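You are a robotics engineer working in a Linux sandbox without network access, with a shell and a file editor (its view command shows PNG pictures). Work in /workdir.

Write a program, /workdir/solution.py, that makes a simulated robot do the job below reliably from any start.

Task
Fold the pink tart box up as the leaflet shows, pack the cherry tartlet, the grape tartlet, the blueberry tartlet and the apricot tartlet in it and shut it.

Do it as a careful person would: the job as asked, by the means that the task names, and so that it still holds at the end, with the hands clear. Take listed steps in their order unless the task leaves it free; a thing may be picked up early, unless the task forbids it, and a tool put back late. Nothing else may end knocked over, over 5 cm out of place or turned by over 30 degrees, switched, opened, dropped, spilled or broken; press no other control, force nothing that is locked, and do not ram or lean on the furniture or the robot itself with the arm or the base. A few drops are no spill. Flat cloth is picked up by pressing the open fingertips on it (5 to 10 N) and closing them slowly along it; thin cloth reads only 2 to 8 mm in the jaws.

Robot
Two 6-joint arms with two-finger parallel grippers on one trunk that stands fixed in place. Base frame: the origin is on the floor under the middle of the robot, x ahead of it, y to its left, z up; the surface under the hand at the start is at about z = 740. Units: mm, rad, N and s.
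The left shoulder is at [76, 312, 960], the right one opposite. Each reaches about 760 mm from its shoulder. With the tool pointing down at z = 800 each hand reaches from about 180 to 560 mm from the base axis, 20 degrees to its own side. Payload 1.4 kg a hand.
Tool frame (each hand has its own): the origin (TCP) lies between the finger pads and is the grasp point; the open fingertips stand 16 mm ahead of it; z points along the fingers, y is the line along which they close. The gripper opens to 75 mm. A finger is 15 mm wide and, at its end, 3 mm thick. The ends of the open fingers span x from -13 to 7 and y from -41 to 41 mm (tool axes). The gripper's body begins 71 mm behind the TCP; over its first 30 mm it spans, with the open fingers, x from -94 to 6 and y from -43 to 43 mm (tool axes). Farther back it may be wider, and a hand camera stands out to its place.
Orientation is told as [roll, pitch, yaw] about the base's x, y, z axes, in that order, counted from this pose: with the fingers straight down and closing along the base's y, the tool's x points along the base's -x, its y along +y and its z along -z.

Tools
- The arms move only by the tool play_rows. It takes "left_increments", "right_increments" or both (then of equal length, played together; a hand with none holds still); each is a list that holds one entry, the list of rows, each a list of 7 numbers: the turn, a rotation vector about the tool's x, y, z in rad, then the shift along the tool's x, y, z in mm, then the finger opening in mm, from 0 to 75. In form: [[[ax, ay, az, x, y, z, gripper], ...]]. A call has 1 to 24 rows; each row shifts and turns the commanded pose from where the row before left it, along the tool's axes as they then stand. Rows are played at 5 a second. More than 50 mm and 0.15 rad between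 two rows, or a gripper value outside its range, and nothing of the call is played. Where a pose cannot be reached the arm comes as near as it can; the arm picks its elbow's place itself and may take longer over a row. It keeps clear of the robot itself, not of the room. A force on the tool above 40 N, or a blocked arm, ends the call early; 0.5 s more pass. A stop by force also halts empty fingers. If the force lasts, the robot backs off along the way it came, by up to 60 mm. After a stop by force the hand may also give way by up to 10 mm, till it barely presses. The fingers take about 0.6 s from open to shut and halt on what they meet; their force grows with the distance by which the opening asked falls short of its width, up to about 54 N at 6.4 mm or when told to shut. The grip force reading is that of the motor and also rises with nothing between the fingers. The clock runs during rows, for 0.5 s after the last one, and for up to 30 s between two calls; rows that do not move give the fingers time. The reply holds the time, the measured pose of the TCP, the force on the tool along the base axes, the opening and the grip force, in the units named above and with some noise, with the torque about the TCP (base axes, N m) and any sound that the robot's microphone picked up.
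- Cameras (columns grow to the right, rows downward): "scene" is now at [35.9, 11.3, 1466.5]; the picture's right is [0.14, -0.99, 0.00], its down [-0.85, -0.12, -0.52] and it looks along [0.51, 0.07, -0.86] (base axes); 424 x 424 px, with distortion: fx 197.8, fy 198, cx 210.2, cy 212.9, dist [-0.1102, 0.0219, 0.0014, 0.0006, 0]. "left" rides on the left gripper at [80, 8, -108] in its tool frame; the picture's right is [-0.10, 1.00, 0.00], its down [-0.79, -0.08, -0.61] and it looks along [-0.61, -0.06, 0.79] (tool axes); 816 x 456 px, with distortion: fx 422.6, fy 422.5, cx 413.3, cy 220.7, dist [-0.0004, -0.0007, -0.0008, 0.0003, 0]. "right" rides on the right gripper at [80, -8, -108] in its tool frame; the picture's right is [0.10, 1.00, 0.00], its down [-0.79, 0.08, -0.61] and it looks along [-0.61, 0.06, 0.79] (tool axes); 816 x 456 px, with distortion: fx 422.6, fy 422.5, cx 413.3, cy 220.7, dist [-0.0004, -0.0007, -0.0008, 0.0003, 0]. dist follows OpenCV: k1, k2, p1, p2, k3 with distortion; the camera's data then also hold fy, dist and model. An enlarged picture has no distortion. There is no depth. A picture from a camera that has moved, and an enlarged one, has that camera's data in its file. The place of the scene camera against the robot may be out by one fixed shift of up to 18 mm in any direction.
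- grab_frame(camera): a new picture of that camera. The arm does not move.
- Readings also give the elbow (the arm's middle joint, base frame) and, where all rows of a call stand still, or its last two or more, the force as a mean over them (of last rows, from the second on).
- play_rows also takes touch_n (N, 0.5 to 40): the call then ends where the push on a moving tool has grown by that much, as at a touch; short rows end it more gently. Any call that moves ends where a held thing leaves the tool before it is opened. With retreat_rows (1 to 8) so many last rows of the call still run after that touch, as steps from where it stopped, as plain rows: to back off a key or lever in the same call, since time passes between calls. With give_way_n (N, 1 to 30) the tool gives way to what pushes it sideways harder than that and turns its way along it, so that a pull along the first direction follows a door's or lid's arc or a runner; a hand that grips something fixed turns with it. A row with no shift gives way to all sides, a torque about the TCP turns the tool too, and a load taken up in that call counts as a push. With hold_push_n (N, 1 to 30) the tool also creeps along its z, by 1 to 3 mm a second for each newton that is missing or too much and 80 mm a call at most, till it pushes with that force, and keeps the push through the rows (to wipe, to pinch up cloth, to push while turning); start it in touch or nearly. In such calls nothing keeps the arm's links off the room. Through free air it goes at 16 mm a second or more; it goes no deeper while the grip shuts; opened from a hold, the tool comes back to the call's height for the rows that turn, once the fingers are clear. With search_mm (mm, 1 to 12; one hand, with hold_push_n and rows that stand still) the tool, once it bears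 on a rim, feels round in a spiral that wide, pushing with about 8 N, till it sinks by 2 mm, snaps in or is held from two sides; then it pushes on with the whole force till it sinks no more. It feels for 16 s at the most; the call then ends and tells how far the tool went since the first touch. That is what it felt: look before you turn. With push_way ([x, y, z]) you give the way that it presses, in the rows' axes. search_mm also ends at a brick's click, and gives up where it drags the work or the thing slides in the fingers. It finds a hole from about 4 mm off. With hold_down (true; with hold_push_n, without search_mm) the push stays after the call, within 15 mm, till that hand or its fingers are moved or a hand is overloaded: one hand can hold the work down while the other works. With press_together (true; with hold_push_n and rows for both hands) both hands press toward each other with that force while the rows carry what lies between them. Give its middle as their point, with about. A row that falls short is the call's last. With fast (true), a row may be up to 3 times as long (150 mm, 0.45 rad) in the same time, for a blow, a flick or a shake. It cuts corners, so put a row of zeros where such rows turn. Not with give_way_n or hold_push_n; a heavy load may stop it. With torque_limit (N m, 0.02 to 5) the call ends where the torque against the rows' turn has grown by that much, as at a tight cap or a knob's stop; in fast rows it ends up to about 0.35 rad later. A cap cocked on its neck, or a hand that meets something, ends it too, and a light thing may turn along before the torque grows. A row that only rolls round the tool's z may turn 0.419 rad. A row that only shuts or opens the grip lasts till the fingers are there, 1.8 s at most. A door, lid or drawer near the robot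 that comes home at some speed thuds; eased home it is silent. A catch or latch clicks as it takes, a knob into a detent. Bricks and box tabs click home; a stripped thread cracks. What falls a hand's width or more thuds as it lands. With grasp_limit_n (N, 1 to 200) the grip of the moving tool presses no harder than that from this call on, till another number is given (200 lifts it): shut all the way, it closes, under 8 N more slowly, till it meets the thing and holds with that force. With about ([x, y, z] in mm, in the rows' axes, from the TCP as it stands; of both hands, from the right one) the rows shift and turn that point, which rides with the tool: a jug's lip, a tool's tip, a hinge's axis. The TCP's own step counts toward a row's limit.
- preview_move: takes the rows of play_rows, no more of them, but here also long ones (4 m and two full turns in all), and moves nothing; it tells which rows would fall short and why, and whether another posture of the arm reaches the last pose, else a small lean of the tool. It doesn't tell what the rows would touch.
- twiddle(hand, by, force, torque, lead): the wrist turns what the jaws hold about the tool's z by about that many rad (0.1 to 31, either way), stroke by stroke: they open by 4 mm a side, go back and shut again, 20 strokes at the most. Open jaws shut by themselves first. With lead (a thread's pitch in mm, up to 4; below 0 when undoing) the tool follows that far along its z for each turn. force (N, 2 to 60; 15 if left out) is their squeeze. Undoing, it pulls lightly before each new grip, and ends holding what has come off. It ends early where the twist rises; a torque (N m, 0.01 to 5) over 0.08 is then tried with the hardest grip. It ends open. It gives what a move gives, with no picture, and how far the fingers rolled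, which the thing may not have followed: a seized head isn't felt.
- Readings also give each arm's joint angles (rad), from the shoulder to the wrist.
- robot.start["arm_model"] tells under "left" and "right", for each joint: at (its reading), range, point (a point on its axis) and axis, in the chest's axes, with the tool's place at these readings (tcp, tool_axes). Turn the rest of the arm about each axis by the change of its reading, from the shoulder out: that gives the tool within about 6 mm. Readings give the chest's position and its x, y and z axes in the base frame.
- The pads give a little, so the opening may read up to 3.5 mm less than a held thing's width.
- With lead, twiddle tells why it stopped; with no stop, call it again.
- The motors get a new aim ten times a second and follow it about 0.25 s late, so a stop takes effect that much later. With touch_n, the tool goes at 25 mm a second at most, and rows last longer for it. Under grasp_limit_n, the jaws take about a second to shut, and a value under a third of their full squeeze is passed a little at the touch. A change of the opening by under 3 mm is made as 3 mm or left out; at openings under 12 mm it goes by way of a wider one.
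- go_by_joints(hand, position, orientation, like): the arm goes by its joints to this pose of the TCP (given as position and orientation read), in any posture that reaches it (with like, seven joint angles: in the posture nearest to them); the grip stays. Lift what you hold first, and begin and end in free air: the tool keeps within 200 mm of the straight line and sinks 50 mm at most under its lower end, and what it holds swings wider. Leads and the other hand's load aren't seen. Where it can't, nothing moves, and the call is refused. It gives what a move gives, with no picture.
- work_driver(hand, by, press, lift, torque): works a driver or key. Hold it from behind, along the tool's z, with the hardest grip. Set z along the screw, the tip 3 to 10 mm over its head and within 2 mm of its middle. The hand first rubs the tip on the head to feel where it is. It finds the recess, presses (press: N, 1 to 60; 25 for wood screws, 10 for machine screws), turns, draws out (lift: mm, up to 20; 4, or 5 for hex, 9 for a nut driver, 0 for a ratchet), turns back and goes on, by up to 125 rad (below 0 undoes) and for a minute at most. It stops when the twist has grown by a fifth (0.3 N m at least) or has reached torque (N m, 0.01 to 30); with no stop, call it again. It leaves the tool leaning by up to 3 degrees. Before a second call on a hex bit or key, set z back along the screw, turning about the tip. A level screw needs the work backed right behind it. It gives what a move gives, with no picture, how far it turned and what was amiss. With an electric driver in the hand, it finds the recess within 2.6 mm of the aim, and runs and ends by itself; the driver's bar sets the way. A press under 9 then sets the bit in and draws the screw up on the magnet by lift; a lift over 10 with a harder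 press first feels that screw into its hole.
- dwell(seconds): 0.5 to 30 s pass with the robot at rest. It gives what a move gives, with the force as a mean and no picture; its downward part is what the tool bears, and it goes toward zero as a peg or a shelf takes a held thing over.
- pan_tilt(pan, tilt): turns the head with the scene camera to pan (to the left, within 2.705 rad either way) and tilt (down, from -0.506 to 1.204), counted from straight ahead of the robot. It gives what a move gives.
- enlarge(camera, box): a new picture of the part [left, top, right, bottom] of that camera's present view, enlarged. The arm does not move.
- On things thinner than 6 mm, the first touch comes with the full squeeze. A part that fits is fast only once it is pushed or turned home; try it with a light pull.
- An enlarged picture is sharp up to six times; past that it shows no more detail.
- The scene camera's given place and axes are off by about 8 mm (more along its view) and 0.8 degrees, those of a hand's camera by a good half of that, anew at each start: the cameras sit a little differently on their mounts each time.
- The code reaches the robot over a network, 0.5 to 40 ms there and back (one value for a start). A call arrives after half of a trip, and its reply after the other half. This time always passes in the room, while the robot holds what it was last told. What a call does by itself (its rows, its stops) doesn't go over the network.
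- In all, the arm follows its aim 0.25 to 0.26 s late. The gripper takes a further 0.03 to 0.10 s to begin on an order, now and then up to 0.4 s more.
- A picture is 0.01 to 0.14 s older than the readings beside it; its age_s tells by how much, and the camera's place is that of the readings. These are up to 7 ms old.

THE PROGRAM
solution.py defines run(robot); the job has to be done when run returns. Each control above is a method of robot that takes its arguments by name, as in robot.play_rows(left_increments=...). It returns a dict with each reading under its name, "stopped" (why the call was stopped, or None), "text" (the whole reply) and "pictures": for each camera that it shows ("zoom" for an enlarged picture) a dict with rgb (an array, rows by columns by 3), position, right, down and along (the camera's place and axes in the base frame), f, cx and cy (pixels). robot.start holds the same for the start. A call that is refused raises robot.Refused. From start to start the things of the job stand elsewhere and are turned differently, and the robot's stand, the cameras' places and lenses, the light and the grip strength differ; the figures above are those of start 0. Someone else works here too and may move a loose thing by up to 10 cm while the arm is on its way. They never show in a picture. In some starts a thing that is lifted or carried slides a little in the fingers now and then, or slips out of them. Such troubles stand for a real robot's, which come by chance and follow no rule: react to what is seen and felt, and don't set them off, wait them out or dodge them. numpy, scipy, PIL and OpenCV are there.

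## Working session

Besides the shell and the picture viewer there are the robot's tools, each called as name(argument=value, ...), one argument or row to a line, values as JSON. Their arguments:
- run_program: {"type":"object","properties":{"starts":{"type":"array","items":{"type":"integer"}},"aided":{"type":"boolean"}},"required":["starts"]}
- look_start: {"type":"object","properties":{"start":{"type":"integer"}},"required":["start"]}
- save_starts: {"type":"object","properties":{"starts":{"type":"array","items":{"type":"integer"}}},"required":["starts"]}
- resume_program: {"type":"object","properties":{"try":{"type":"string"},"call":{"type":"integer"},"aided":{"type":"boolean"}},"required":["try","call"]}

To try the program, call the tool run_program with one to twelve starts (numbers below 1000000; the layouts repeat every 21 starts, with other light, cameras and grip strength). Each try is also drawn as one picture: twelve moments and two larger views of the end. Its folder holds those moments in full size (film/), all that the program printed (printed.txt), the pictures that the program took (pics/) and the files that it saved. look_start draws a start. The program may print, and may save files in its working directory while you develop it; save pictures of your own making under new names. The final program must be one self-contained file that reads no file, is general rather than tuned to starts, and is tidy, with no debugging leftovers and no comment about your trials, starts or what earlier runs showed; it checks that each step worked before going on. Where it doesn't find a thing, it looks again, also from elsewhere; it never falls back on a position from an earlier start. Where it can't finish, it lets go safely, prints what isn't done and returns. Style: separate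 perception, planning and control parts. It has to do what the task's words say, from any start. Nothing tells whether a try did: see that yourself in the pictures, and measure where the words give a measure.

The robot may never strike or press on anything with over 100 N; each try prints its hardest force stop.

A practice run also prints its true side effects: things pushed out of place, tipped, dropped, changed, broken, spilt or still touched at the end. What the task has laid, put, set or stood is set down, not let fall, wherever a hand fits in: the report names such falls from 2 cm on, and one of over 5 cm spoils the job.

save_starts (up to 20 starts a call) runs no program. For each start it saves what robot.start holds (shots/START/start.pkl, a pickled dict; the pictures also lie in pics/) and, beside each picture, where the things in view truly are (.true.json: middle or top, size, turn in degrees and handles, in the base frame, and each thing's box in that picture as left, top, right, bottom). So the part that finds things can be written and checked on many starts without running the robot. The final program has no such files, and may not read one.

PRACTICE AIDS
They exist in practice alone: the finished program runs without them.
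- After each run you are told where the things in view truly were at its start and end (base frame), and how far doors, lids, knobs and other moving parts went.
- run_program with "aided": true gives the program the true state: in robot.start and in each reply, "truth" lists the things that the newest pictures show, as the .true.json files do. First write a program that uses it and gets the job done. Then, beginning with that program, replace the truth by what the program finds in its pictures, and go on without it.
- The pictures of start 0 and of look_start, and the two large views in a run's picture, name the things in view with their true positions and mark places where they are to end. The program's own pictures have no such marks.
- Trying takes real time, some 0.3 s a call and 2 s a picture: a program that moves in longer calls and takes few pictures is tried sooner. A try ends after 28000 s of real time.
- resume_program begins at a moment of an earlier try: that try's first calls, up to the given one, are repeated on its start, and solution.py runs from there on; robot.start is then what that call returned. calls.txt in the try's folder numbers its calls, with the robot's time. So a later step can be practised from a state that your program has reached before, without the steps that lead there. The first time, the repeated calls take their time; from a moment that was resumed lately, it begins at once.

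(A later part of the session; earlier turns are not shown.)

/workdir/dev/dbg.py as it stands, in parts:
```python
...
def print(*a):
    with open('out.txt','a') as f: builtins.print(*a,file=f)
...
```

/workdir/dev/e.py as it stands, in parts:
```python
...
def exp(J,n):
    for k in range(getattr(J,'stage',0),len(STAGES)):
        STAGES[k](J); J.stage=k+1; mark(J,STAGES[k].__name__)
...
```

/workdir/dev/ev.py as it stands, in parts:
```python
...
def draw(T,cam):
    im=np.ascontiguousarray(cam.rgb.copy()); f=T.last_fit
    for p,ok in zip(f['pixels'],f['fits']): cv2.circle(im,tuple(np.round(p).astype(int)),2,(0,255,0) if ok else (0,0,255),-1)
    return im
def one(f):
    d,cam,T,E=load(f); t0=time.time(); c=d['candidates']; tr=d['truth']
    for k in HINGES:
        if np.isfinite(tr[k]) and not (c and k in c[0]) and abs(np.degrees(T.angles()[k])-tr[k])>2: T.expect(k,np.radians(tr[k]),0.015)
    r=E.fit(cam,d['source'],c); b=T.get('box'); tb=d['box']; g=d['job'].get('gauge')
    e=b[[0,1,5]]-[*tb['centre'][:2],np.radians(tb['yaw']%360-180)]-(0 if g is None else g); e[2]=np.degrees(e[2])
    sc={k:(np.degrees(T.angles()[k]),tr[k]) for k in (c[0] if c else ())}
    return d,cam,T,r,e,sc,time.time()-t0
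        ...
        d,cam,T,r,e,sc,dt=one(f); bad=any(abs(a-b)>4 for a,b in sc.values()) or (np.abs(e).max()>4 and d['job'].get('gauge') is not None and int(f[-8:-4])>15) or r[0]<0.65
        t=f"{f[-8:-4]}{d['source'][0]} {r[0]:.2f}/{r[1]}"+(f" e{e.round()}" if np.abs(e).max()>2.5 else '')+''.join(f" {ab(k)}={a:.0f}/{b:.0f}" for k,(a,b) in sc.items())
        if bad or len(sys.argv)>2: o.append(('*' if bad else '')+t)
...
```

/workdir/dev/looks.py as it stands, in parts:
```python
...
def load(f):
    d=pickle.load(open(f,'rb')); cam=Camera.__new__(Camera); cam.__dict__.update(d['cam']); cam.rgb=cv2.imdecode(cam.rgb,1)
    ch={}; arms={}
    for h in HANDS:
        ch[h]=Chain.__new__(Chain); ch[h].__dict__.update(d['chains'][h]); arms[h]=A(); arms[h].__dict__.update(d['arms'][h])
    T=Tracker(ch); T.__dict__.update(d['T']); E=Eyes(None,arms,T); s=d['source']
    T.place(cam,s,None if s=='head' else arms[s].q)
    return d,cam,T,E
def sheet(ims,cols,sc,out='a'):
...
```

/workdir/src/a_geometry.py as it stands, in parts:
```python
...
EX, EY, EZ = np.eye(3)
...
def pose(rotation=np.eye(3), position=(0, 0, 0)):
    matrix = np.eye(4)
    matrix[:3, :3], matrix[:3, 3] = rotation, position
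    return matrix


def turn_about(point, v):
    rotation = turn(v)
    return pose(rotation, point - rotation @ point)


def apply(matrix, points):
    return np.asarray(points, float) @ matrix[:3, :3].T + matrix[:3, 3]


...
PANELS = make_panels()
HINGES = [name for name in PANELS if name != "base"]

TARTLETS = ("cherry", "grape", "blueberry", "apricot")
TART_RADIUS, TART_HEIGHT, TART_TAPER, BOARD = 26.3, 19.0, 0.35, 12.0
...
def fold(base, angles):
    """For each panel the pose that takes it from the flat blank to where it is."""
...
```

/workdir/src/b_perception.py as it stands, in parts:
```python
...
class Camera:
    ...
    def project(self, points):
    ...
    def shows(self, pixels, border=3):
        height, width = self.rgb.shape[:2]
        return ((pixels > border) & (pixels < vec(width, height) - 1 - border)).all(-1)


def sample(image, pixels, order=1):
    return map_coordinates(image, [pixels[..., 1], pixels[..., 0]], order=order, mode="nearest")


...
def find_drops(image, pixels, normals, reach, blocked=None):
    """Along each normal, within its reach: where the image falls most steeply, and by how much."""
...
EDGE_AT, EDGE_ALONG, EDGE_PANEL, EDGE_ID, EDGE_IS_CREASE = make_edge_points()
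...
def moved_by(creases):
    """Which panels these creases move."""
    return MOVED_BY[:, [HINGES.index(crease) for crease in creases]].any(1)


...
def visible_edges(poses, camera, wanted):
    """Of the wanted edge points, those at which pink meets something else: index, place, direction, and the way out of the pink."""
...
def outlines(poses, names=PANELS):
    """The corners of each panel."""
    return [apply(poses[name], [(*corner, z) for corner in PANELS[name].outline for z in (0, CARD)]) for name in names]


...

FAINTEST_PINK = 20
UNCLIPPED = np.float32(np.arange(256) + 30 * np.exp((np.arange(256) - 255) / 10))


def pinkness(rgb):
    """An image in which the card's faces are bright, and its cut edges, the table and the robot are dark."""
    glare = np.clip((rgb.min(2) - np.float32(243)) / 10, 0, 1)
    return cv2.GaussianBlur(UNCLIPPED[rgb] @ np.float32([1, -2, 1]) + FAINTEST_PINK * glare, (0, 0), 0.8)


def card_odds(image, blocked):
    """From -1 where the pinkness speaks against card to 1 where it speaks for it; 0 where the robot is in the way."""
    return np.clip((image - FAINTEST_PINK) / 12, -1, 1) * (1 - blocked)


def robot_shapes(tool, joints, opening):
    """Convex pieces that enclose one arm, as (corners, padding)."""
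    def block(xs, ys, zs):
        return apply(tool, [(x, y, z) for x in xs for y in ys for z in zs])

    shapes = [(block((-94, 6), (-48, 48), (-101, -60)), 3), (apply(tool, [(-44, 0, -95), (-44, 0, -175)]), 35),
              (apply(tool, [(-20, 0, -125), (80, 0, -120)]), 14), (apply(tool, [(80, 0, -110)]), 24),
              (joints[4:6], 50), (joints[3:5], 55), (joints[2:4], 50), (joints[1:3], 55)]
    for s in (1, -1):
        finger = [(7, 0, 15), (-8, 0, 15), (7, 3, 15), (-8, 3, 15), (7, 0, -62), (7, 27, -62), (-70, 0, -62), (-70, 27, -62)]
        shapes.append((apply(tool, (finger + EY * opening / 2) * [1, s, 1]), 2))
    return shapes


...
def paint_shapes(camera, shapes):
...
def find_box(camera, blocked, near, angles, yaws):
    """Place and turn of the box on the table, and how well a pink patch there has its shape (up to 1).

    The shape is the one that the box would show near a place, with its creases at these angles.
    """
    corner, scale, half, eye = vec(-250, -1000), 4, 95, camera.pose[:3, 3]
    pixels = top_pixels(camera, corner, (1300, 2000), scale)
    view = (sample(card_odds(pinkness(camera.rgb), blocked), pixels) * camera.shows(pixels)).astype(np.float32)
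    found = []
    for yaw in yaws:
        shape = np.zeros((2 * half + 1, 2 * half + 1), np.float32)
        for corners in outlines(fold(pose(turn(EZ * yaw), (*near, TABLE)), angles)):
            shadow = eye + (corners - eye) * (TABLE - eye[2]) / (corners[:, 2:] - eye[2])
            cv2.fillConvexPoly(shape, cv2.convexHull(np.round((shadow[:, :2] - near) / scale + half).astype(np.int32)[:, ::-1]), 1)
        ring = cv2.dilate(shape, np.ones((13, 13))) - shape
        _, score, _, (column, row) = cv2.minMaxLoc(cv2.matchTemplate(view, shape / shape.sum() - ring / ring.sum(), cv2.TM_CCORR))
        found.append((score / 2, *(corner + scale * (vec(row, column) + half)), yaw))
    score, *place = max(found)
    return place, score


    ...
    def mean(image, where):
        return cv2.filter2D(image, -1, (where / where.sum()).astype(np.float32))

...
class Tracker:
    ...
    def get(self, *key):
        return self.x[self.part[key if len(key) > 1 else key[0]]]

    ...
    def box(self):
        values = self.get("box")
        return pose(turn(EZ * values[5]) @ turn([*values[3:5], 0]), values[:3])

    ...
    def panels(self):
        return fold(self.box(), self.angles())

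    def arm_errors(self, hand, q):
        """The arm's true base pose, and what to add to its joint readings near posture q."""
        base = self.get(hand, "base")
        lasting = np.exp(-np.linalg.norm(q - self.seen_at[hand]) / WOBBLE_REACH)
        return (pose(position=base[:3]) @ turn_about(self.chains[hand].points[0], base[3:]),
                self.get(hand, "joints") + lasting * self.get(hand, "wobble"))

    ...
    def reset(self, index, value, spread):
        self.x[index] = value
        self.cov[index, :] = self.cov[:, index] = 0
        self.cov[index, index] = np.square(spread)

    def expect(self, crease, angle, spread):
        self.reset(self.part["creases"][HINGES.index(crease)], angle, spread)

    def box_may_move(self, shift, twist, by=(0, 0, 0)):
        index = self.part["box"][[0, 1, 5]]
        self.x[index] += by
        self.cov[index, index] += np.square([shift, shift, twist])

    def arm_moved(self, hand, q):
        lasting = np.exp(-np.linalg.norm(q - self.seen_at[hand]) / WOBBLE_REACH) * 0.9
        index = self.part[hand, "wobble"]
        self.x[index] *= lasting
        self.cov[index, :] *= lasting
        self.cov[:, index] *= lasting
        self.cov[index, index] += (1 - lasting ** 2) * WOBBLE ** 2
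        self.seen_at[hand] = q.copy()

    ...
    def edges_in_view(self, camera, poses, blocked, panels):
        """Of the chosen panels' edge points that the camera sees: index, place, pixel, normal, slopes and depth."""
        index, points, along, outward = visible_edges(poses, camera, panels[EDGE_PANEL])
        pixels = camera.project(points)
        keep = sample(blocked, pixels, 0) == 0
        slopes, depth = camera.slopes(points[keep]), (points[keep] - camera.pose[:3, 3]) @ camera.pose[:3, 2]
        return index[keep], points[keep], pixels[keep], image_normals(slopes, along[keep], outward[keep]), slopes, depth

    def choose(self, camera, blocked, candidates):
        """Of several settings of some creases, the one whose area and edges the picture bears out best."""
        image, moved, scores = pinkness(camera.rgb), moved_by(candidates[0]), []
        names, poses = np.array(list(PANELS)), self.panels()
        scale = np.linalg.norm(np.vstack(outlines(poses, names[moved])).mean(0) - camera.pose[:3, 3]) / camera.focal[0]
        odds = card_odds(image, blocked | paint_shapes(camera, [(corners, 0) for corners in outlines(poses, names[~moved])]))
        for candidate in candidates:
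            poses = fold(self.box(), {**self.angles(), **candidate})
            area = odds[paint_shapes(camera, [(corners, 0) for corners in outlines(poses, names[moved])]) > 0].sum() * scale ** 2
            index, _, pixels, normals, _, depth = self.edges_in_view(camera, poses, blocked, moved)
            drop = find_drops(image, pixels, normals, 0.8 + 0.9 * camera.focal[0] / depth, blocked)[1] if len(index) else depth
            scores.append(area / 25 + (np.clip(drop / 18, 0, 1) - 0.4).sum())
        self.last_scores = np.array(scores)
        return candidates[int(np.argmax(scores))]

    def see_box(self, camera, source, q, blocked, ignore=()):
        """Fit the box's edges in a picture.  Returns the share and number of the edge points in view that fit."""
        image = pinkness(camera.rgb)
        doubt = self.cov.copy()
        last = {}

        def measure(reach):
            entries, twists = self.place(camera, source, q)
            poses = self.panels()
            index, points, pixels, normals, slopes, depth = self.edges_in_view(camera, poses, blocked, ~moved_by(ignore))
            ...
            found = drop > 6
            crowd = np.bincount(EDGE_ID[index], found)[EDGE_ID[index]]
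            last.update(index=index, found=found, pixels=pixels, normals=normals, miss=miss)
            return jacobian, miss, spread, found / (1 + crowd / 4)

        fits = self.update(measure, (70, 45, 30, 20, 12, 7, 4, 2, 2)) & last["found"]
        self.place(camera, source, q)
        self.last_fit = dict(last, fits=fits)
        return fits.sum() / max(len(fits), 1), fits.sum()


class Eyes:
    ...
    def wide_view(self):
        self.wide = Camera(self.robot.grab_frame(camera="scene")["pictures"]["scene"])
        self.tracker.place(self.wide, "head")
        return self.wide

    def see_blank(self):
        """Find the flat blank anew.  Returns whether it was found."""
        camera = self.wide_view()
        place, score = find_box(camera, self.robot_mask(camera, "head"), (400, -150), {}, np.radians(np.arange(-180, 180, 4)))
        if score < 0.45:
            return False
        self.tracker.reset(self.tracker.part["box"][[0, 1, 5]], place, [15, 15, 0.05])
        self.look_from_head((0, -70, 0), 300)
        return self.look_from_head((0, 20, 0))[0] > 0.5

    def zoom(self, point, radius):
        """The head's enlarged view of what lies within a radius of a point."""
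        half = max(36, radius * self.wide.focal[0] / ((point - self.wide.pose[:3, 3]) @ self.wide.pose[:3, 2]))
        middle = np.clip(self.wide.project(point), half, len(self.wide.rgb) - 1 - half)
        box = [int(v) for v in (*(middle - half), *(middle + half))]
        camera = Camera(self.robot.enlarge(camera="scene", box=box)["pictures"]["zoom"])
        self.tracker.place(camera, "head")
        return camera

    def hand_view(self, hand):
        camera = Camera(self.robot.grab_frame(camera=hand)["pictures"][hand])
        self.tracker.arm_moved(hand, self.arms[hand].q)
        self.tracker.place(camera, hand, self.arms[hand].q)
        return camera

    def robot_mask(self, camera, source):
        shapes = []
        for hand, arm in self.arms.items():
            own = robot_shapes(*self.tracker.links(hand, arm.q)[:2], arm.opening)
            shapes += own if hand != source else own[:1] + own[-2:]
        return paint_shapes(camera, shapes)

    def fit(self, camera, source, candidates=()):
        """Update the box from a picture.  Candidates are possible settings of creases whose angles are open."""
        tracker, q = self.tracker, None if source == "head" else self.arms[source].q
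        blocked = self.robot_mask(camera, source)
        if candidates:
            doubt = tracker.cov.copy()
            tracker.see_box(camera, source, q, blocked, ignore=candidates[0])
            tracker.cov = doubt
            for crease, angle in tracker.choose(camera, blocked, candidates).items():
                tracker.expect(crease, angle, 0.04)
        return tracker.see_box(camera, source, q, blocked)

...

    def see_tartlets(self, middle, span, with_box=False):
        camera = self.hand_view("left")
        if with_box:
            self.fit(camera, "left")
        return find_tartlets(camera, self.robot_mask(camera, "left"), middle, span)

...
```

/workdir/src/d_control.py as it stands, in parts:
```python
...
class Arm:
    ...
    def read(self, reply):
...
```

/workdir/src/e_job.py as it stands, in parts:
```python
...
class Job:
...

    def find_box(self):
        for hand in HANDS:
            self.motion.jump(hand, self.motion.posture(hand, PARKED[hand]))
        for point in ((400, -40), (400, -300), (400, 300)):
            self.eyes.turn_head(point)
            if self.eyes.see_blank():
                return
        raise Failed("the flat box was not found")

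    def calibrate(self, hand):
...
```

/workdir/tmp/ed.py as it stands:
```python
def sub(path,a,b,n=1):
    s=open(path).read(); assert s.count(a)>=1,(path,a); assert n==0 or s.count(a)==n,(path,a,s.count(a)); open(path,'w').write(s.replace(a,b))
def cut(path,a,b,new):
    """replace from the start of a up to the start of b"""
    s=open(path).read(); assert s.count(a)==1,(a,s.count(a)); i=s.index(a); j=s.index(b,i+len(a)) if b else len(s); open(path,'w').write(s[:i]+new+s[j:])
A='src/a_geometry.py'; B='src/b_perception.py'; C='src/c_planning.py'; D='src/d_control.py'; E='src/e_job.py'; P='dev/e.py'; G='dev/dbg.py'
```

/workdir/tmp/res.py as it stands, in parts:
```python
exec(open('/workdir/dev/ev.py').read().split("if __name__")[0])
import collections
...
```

```bash
cd /workdir && python3 - <<'EOF'
exec(open('tmp/ed.py').read())
cut(B,"    def box_may_move(","    def arm_moved",'''    def disturb(self, shift, twist, by=(0, 0, 0)):
        """Allow for what a hand may have done to the box, and to those raised panels that nothing holds."""
        index = self.part["box"][[0, 1, 5]]
        self.x[index] += by
        self.cov[index, index] += np.square([shift, shift, twist])
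        held = HELD_BY_TABS if self.is_locked() else ()
        for index, (crease, angle) in zip(self.part["creases"], self.angles().items()):
            self.cov[index, index] += 0.025 ** 2 * (abs(angle) > 0.1 and crease not in held)

''')
sub(B,'''    def arm_errors(self, hand, q):''','''    def is_locked(self):
        """Whether the front wall stands rolled up, with its tabs in their slots."""
        angles = self.angles()
        return angles["front"] > 1.45 and angles["rim"] + angles["inner"] > 2.9

    def arm_errors(self, hand, q):''')
sub(A,'''HINGES = [name for name in PANELS if name != "base"]
''','''HINGES = [name for name in PANELS if name != "base"]
HELD_BY_TABS = ("front", "rim", "inner", "near side", "far side", "near front ear", "far front ear")
''')
cut(B,"    def choose(self","    def see_box",'''    def align(self, camera, blocked, panels):
        """Move the box, by some 3 cm at most, to where the edges of these panels best part the pink from the rest."""
        _, points, _, outward = visible_edges(self.panels(), camera, panels[EDGE_PANEL])
        if len(points) < 10:
            return
        image, middle, few = pinkness(camera.rgb), points.mean(0), slice(None, None, len(points) // 120 + 1)
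        shifts, found = 3.0 * (np.indices((21, 21, 1)).reshape(3, -1).T - (10, 10, 0)), []
        for twist in np.arange(-0.15, 0.151, 0.025):
            turned = turn_about(middle, EZ * twist)
            inner, outer = (camera.project(apply(turned, (points + way * outward)[few]) + shifts[:, None]) for way in (-2.5, 2.5))
            gains = np.clip((sample(image, inner, 0) - sample(image, outer, 0)) / 18, 0, 1) - 0.3
            scores = (gains * camera.shows(inner) * (1 - sample(blocked, outer, 0))).sum(1) - 0.1 * np.linalg.norm(shifts, axis=1)
            found.append((scores.max() - 20 * abs(twist), twist, *(apply(turned, self.box()[:3, 3]) + shifts[scores.argmax()])))
        _, twist, *place = max(found)
        way = (place - self.box()[:3, 3])[:2]
        self.disturb(3 + 0.3 * np.linalg.norm(way), 0.02 + 0.3 * abs(twist), (*way, twist))

    def choose(self, camera, blocked, candidates):
        """Of several settings of some creases, the one whose area and edges the picture bears out best."""
        image, moved, scores = pinkness(camera.rgb), moved_by(candidates[0]), []
        names, poses, angles = np.array(list(PANELS)), self.panels(), self.angles()
        scale = np.linalg.norm(np.vstack(outlines(poses, names[moved])).mean(0) - camera.pose[:3, 3]) / camera.focal[0]
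        odds = card_odds(image, blocked | paint_shapes(camera, [(corners, 0) for corners in outlines(poses, names[~moved])]))
        for candidate in candidates:
            poses = fold(self.box(), {**angles, **candidate})
            area = odds[paint_shapes(camera, [(corners, 0) for corners in outlines(poses, names[moved])]) > 0].sum() * scale ** 2
            index, _, pixels, normals, _, depth = self.edges_in_view(camera, poses, blocked, moved)
            drop = find_drops(image, pixels, normals, 0.8 + 0.9 * camera.focal[0] / depth, blocked)[1] if len(index) else depth
            surprise = sum(abs(angle - angles[crease]) for crease, angle in candidate.items())
            scores.append(area / 25 + (np.clip(drop / 18, 0, 1) - 0.4).sum() - 2 * surprise)
        self.last_scores = np.array(scores)
        return candidates[int(np.argmax(scores))]

''')
sub(B,'''Returns the share and number of the edge points in view that fit."""''','''Returns how many edge points fit, and how many are in view."""''')
sub(B,'''        return fits.sum() / max(len(fits), 1), fits.sum()
''','''        return fits.sum(), len(fits)

    def explain(self, camera, source, q, blocked, scans, coarse):
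        """Like see_box, but first each scan's best setting is taken for its creases, after a coarse search if asked for."""
        unknown = [crease for scan in scans for crease in scan[0]]
        self.place(camera, source, q)
        if coarse:
            self.align(camera, blocked, ~moved_by(unknown))
        if scans:
            doubt = self.cov.copy()
            self.see_box(camera, source, q, blocked, unknown)
            self.cov = doubt
        for scan in scans:
            for crease, angle in self.choose(camera, blocked, scan).items():
                self.expect(crease, angle, 0.07)
        return self.see_box(camera, source, q, blocked)
''')
cut(B,"    def see_blank(self):","    def zoom(",'''    def find_box(self):
        """Look for the box all over the table.  Returns whether it was found."""
        camera, tracker = self.wide_view(), self.tracker
        place, score = find_box(camera, self.robot_mask(camera, "head"), (400, -150), tracker.angles(), np.radians(np.arange(-180, 180, 4)))
        if score > 0.45:
            tracker.reset(tracker.part["box"][[0, 1, 5]], place, [15, 15, 0.05])
        return score > 0.45

''')
cut(B,"    def fit(self, camera, source","    def see_tartlets",'''    def fit(self, camera, source, scans=()):
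        """Update the box from a picture.  Each scan lists the possible settings of creases whose angles are open.

        Returns False, and changes nothing, where the picture speaks against the box being near its believed place.
        """
        tracker, q = self.tracker, None if source == "head" else self.arms[source].q
        before, blocked, outcomes = (tracker.x, tracker.cov), self.robot_mask(camera, source), []
        for coarse in (False, True):
            tracker.x, tracker.cov = (values.copy() for values in before)
            fitting, seen = tracker.explain(camera, source, q, blocked, scans, coarse)
            outcomes.append((2 * fitting - seen - 10 * coarse, fitting, seen, (tracker.x, tracker.cov)))
            if fitting >= 0.88 * seen:
                break
        _, fitting, seen, after = max(outcomes, key=lambda outcome: outcome[0])
        self.last_share = fitting / max(seen, 1), fitting, len(outcomes)
        tracker.x, tracker.cov = after if fitting > 0.5 * seen + 4 else before
        tracker.place(camera, source, q)
        return fitting > 0.5 * seen + 4 or (seen < 25 and source != "head")

    def look(self, hand, scans=()):
        return self.fit(self.hand_view(hand), hand, scans)

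    def look_from_head(self, along, radius, scans=()):
        """Look at what lies within a radius of a point on the box's long axis."""
        return self.fit(self.zoom(apply(self.tracker.box(), (0, along, 20)), radius), "head", scans)

''')
s=open('dev/ev.py').read()
s=s.replace("r=E.fit(cam,d['source'],c)","ok=E.fit(cam,d['source'],S); r=E.last_share").replace("c=d['candidates']; tr","S=d['scans'] if 'scans' in d else [d['candidates']] if d['candidates'] else []; c=[{k:0 for s in S for k in s[0]}] if S else (); tr")
s=s.replace('{r[0]:.2f}/{r[1]}"','{r[0]:.2f}/{r[1]}"+"c"*(r[2]-1)')
open('dev/ev.py','w').write(s)
EOF
(for r in 067_start2 067_start4 067_start5 ; do echo $r $(python3 dev/ev.py "$r/look*"); done) & (for r in  067_start6 067_start13 067_start18; do echo $r $(python3 dev/ev.py "$r/look*"); done); wait
```

```text
067_start2 *0170r 0.56/5c | *0217l 1.00/1 FFE=-12/90 0.2s
067_start6 *0251l 0.00/0 FFE=-11/89 | *0399r 0.90/75 FBE=88/92 | *0409r 0.99/89 NW=5/1 | *0501r 0.84/43c e[-7. 2. 0.] FW=10/21 | *0511r 0.80/55c e[-7. 3. 2.] FW=8/22 0.2s
067_start4 *0177r 0.62/5c | *0224l 1.00/26 FFE=47/89 | *0384r 0.94/65 FBE=86/94 | *0542r 0.94/147 flap=4/0 0.2s
067_start13 *0250l 1.00/47 e[-6. -2. -0.] | *0266l 0.92/12 e[-3. -1. -0.] FFE=48/84 | *0277l 0.86/154c e[-5. -5. -1.] | *0332l 0.94/96c e[ 4. -2. -0.] | *0485r 0.96/82 FW=-7/0 | *0492r 0.96/80 FW=-6/0 | *0499r 0.98/83c FW=-4/0 | *0513r 0.94/81 FW=-7/0 | *0520r 0.96/81 FW=-6/0 | *0534r 0.93/79 FW=-7/0 0.3s
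067_start5 *0068r 0.90/97 NS=87/64 | *0176r 0.00/0 FS=65/85 | *0178r 0.50/2c | *0222l 1.00/10 FFE=69/90 | *0368r 0.93/62 FBE=82/92 | *0483r 0.70/76c e[-5. -0. 1.] flap=27/18 | *0530r 0.94/220c back=33/0 | *0538r 0.85/254c e[5. 3. 1.] | *0604l 0.82/85c e[-5. 2. -0.] | *0672l 0.85/76c e[-4. 2. -1.] 0.1s
067_start18 *0031l 1.00/197 e[ 5. -2. -0.] | *0205l 1.00/24c e[4. 6. 1.] FFE=46/90 | *0348r 0.85/57c FBE=89/98 0.2s
```

```bash
cd /workdir && cat > tmp/y.py <<'EOF'
exec(open('/workdir/dev/ev.py').read().split("if __name__")[0])
ims=[]
for f in ('067_start5/look0483','067_start6/look0501','067_start5/look0068'):
    d,cam,T,r,e,sc,dt=one(f'/workdir/runs/{f}.pkl'); ims.append((f[-4:]+' est',draw(T,cam))); print(T.last_scores.round())
    d,cam,T,E=load(f'/workdir/runs/{f}.pkl'); tb=d['box']
    for k in HINGES: T.expect(k,np.radians(d['truth'][k]),0.005)
    T.x[T.part['box'][[0,1,5]]]=d['job']['gauge']+[*tb['centre'][:2],np.radians(tb['yaw']%360-180)]
    print(E.fit(cam,'right'),E.last_share,T.get('box')[[0,1,5]]-[*tb['centre'][:2],np.radians(tb['yaw']%360-180)]-d['job']['gauge']); ims.append(('true',draw(T,cam)))
sheet(ims,2,0.8)
EOF
python3 tmp/y.py
```

```text
[191. 188. 183. 176. 171. 173. 171. 172. 165. 166. 168. 170. 170. 169. 171. 175. 180. 183. 187. 193. 198. 194. 184. 178. 171. 169. 165. 158. 154. 148. 142. 138. 131. 125. 117. 110. 103.  97.  89.
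  82.  73.  65.  56.  48.  39.  31.  23.   5.  -2. -10. -13. -27. -32. -27. -26. -27. -29. -28. -28. -28. -29. -29. -27. -25. -25. -27.]
True (np.float64(0.8557692307692307), np.int64(89), 2) [-1.12  1.57  0.01]
[147. 144. 144. 145. 144. 143. 136. 130. 124. 125. 124. 124. 123. 120. 115. 112. 107. 104.  99.  95.  90.  86.  81.  75.  71.  66.  61.  54.  48.  42.  35.  29.  23.  18.  12.  -1. -12. -11. -16.
 -24. -17. -18. -18. -17. -17. -18. -18. -18. -19. -19. -19. -21. -20. -21. -21. -21. -21.]
True (np.float64(1.0), np.int64(52), 1) [-0.19 -0.52 -0.01]
[-146. -142. -141. -139. -138. -134. -132. -129. -126. -123. -119. -114. -108. -103.  -96.  -88.  -82.  -73.  -64.  -56.  -48.  -34.  -19.    6.   20.    9.    9.    8.    6.    5.    2.   -0.   -3.
    8.   21.   13.  -22.  -20.  -27.  -25.  -21.  -23.  -22.  -22.  -20.  -22.  -22.  -20.  -20.  -20.  -20.  -19.]
True (np.float64(0.9615384615384616), np.int64(100), 1) [ 0.52 -0.44  0.  ]
```

View /workdir/tmp/a.png

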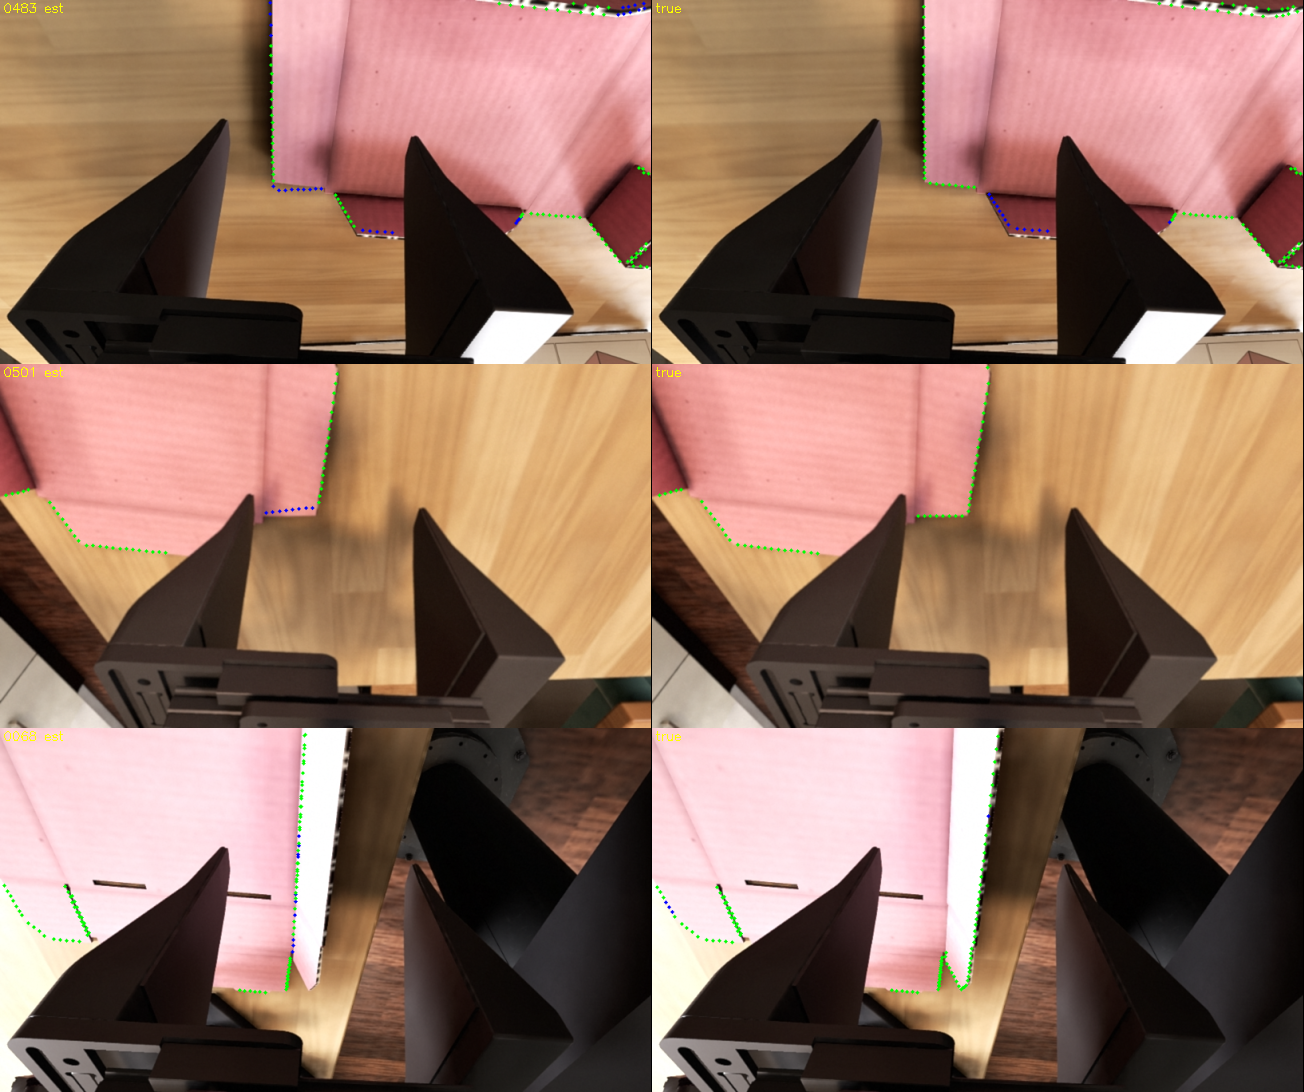

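```bash
cd /workdir && python3 - <<'EOF'
exec(open('tmp/ed.py').read())
cut(B,"FAINTEST_PINK = 20","def robot_shapes",'''UNCLIPPED = np.float32(np.arange(256) + 30 * np.exp((np.arange(256) - 255) / 10))


def glare(rgb):
    """Where the picture is overexposed, from 0 to 1."""
    return np.clip((rgb.min(2) - np.float32(243)) / 10, 0, 1)


def pinkness(rgb):
    """An image in which the card's faces are bright, and its cut edges, the table and the robot are dark."""
    return cv2.GaussianBlur(UNCLIPPED[rgb] @ np.float32([1, -2, 1]) + 30 * glare(rgb), (0, 0), 0.8)


def card_odds(rgb, blocked):
    """From -1 where the colour speaks against card to 1 where it speaks for it; 0 where it cannot be told."""
    return np.clip((pinkness(rgb) - 20) / 12, -1, 1) * (1 - 0.97 * glare(rgb)) * (1 - blocked)


''')
sub(B,"card_odds(pinkness(camera.rgb), blocked)","card_odds(camera.rgb, blocked)")
sub(B,"card_odds(image, blocked |","card_odds(camera.rgb, blocked |")
sub(B,"self.expect(crease, angle, 0.07)","self.expect(crease, angle, 0.25)")
sub(B,'''        doubt = self.cov.copy()
        last = {}
''','''        cap = np.ones(len(self.x))
        cap[self.part["creases"]] = np.minimum(0.08 / np.sqrt(np.diag(self.cov)[self.part["creases"]]), 1)
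        doubt, last = self.cov * np.outer(cap, cap), {}
''')
s=open('dev/ev.py').read()
s=s.replace("    ok=E.fit","    if S and 'scans' not in d: T.disturb(0,0)\n    ok=E.fit")
open('dev/ev.py','w').write(s)
EOF
(for r in 067_start2 067_start4 067_start5 066_start19; do echo $r $(python3 dev/ev.py "$r/look*"); done) & (for r in  067_start6 067_start13 067_start18 065_start1 076_start13; do echo $r $(python3 dev/ev.py "$r/look*"); done); wait
```

```text
067_start2 *0170r 0.50/5c | *0217l 1.00/1 FFE=-12/90 0.2s
067_start6 *0251l 0.00/0 FFE=-11/89 0.2s
067_start4 *0177r 0.62/5c | *0224l 1.00/26 FFE=47/89 | *0384r 0.96/66 FBE=89/94 0.2s
067_start13 *0250l 1.00/47 e[-6. -2. -0.] | *0266l 1.00/13 e[-3. -2. -0.] FFE=44/84 | *0277l 0.86/154c e[-5. -5. -1.] | *0332l 0.94/96c e[ 4. -2. -0.] 0.2s
067_start5 *0176r 0.00/0 FS=65/85 | *0178r 0.50/2c | *0222l 1.00/10 FFE=74/90 | *0467r 0.99/74 FW=82/89 | *0493r 0.96/97 e[-4. 1. 0.] flap=36/34 | *0530r 0.91/214c back=33/0 | *0538r 0.84/251c e[5. 3. 1.] | *0604l 0.81/84c e[-5. 2. -0.] | *0672l 0.85/76c e[-4. 2. -1.] 0.1s
067_start18 *0031l 1.00/197 e[ 5. -2. -0.] | *0205l 0.64/14c FFE=-12/90 | *0348r 0.87/58c FBE=93/98 0.2s
066_start19 *0189l 0.00/0 e[-1. 4. 0.] FFE=-26/89 | *0201l 0.93/161 e[-1. -6. 1.] | *0450r 0.88/133 flap=9/18 | *0499r 0.93/169 back=34/0 | *0507r 0.89/301c e[ 5. -1. 1.] | *0553l 0.94/96c e[-5. 2. 1.] | *0711l 0.58/63c 0.4s
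065_start1 *0163r 0.54/14c e[3. 1. 1.] FS=64/87 | *0170l 1.00/36 e[-5. -2. -2.] | *0186l 0.00/0 FFE=-13/89 | *0280l 0.99/91c e[ 5. -2. -1.] | *0466r 0.98/196c back=34/0 | *0478r 0.87/225c e[-3. 5. -1.] | *0505l 0.97/105c e[-1. 7. 0.] | *0520l 0.99/91c e[-4. 4. -0.] | *0542l 0.81/75c e[-5. 3. 0.] | *0552l 1.00/73c e[-2. 5. 0.] | *0566l 0.33/18c | *0576l 0.32/41c | *0609l 0.78/36c e[-5. 3. 0.] 0.3s
076_start13 0.5s
```

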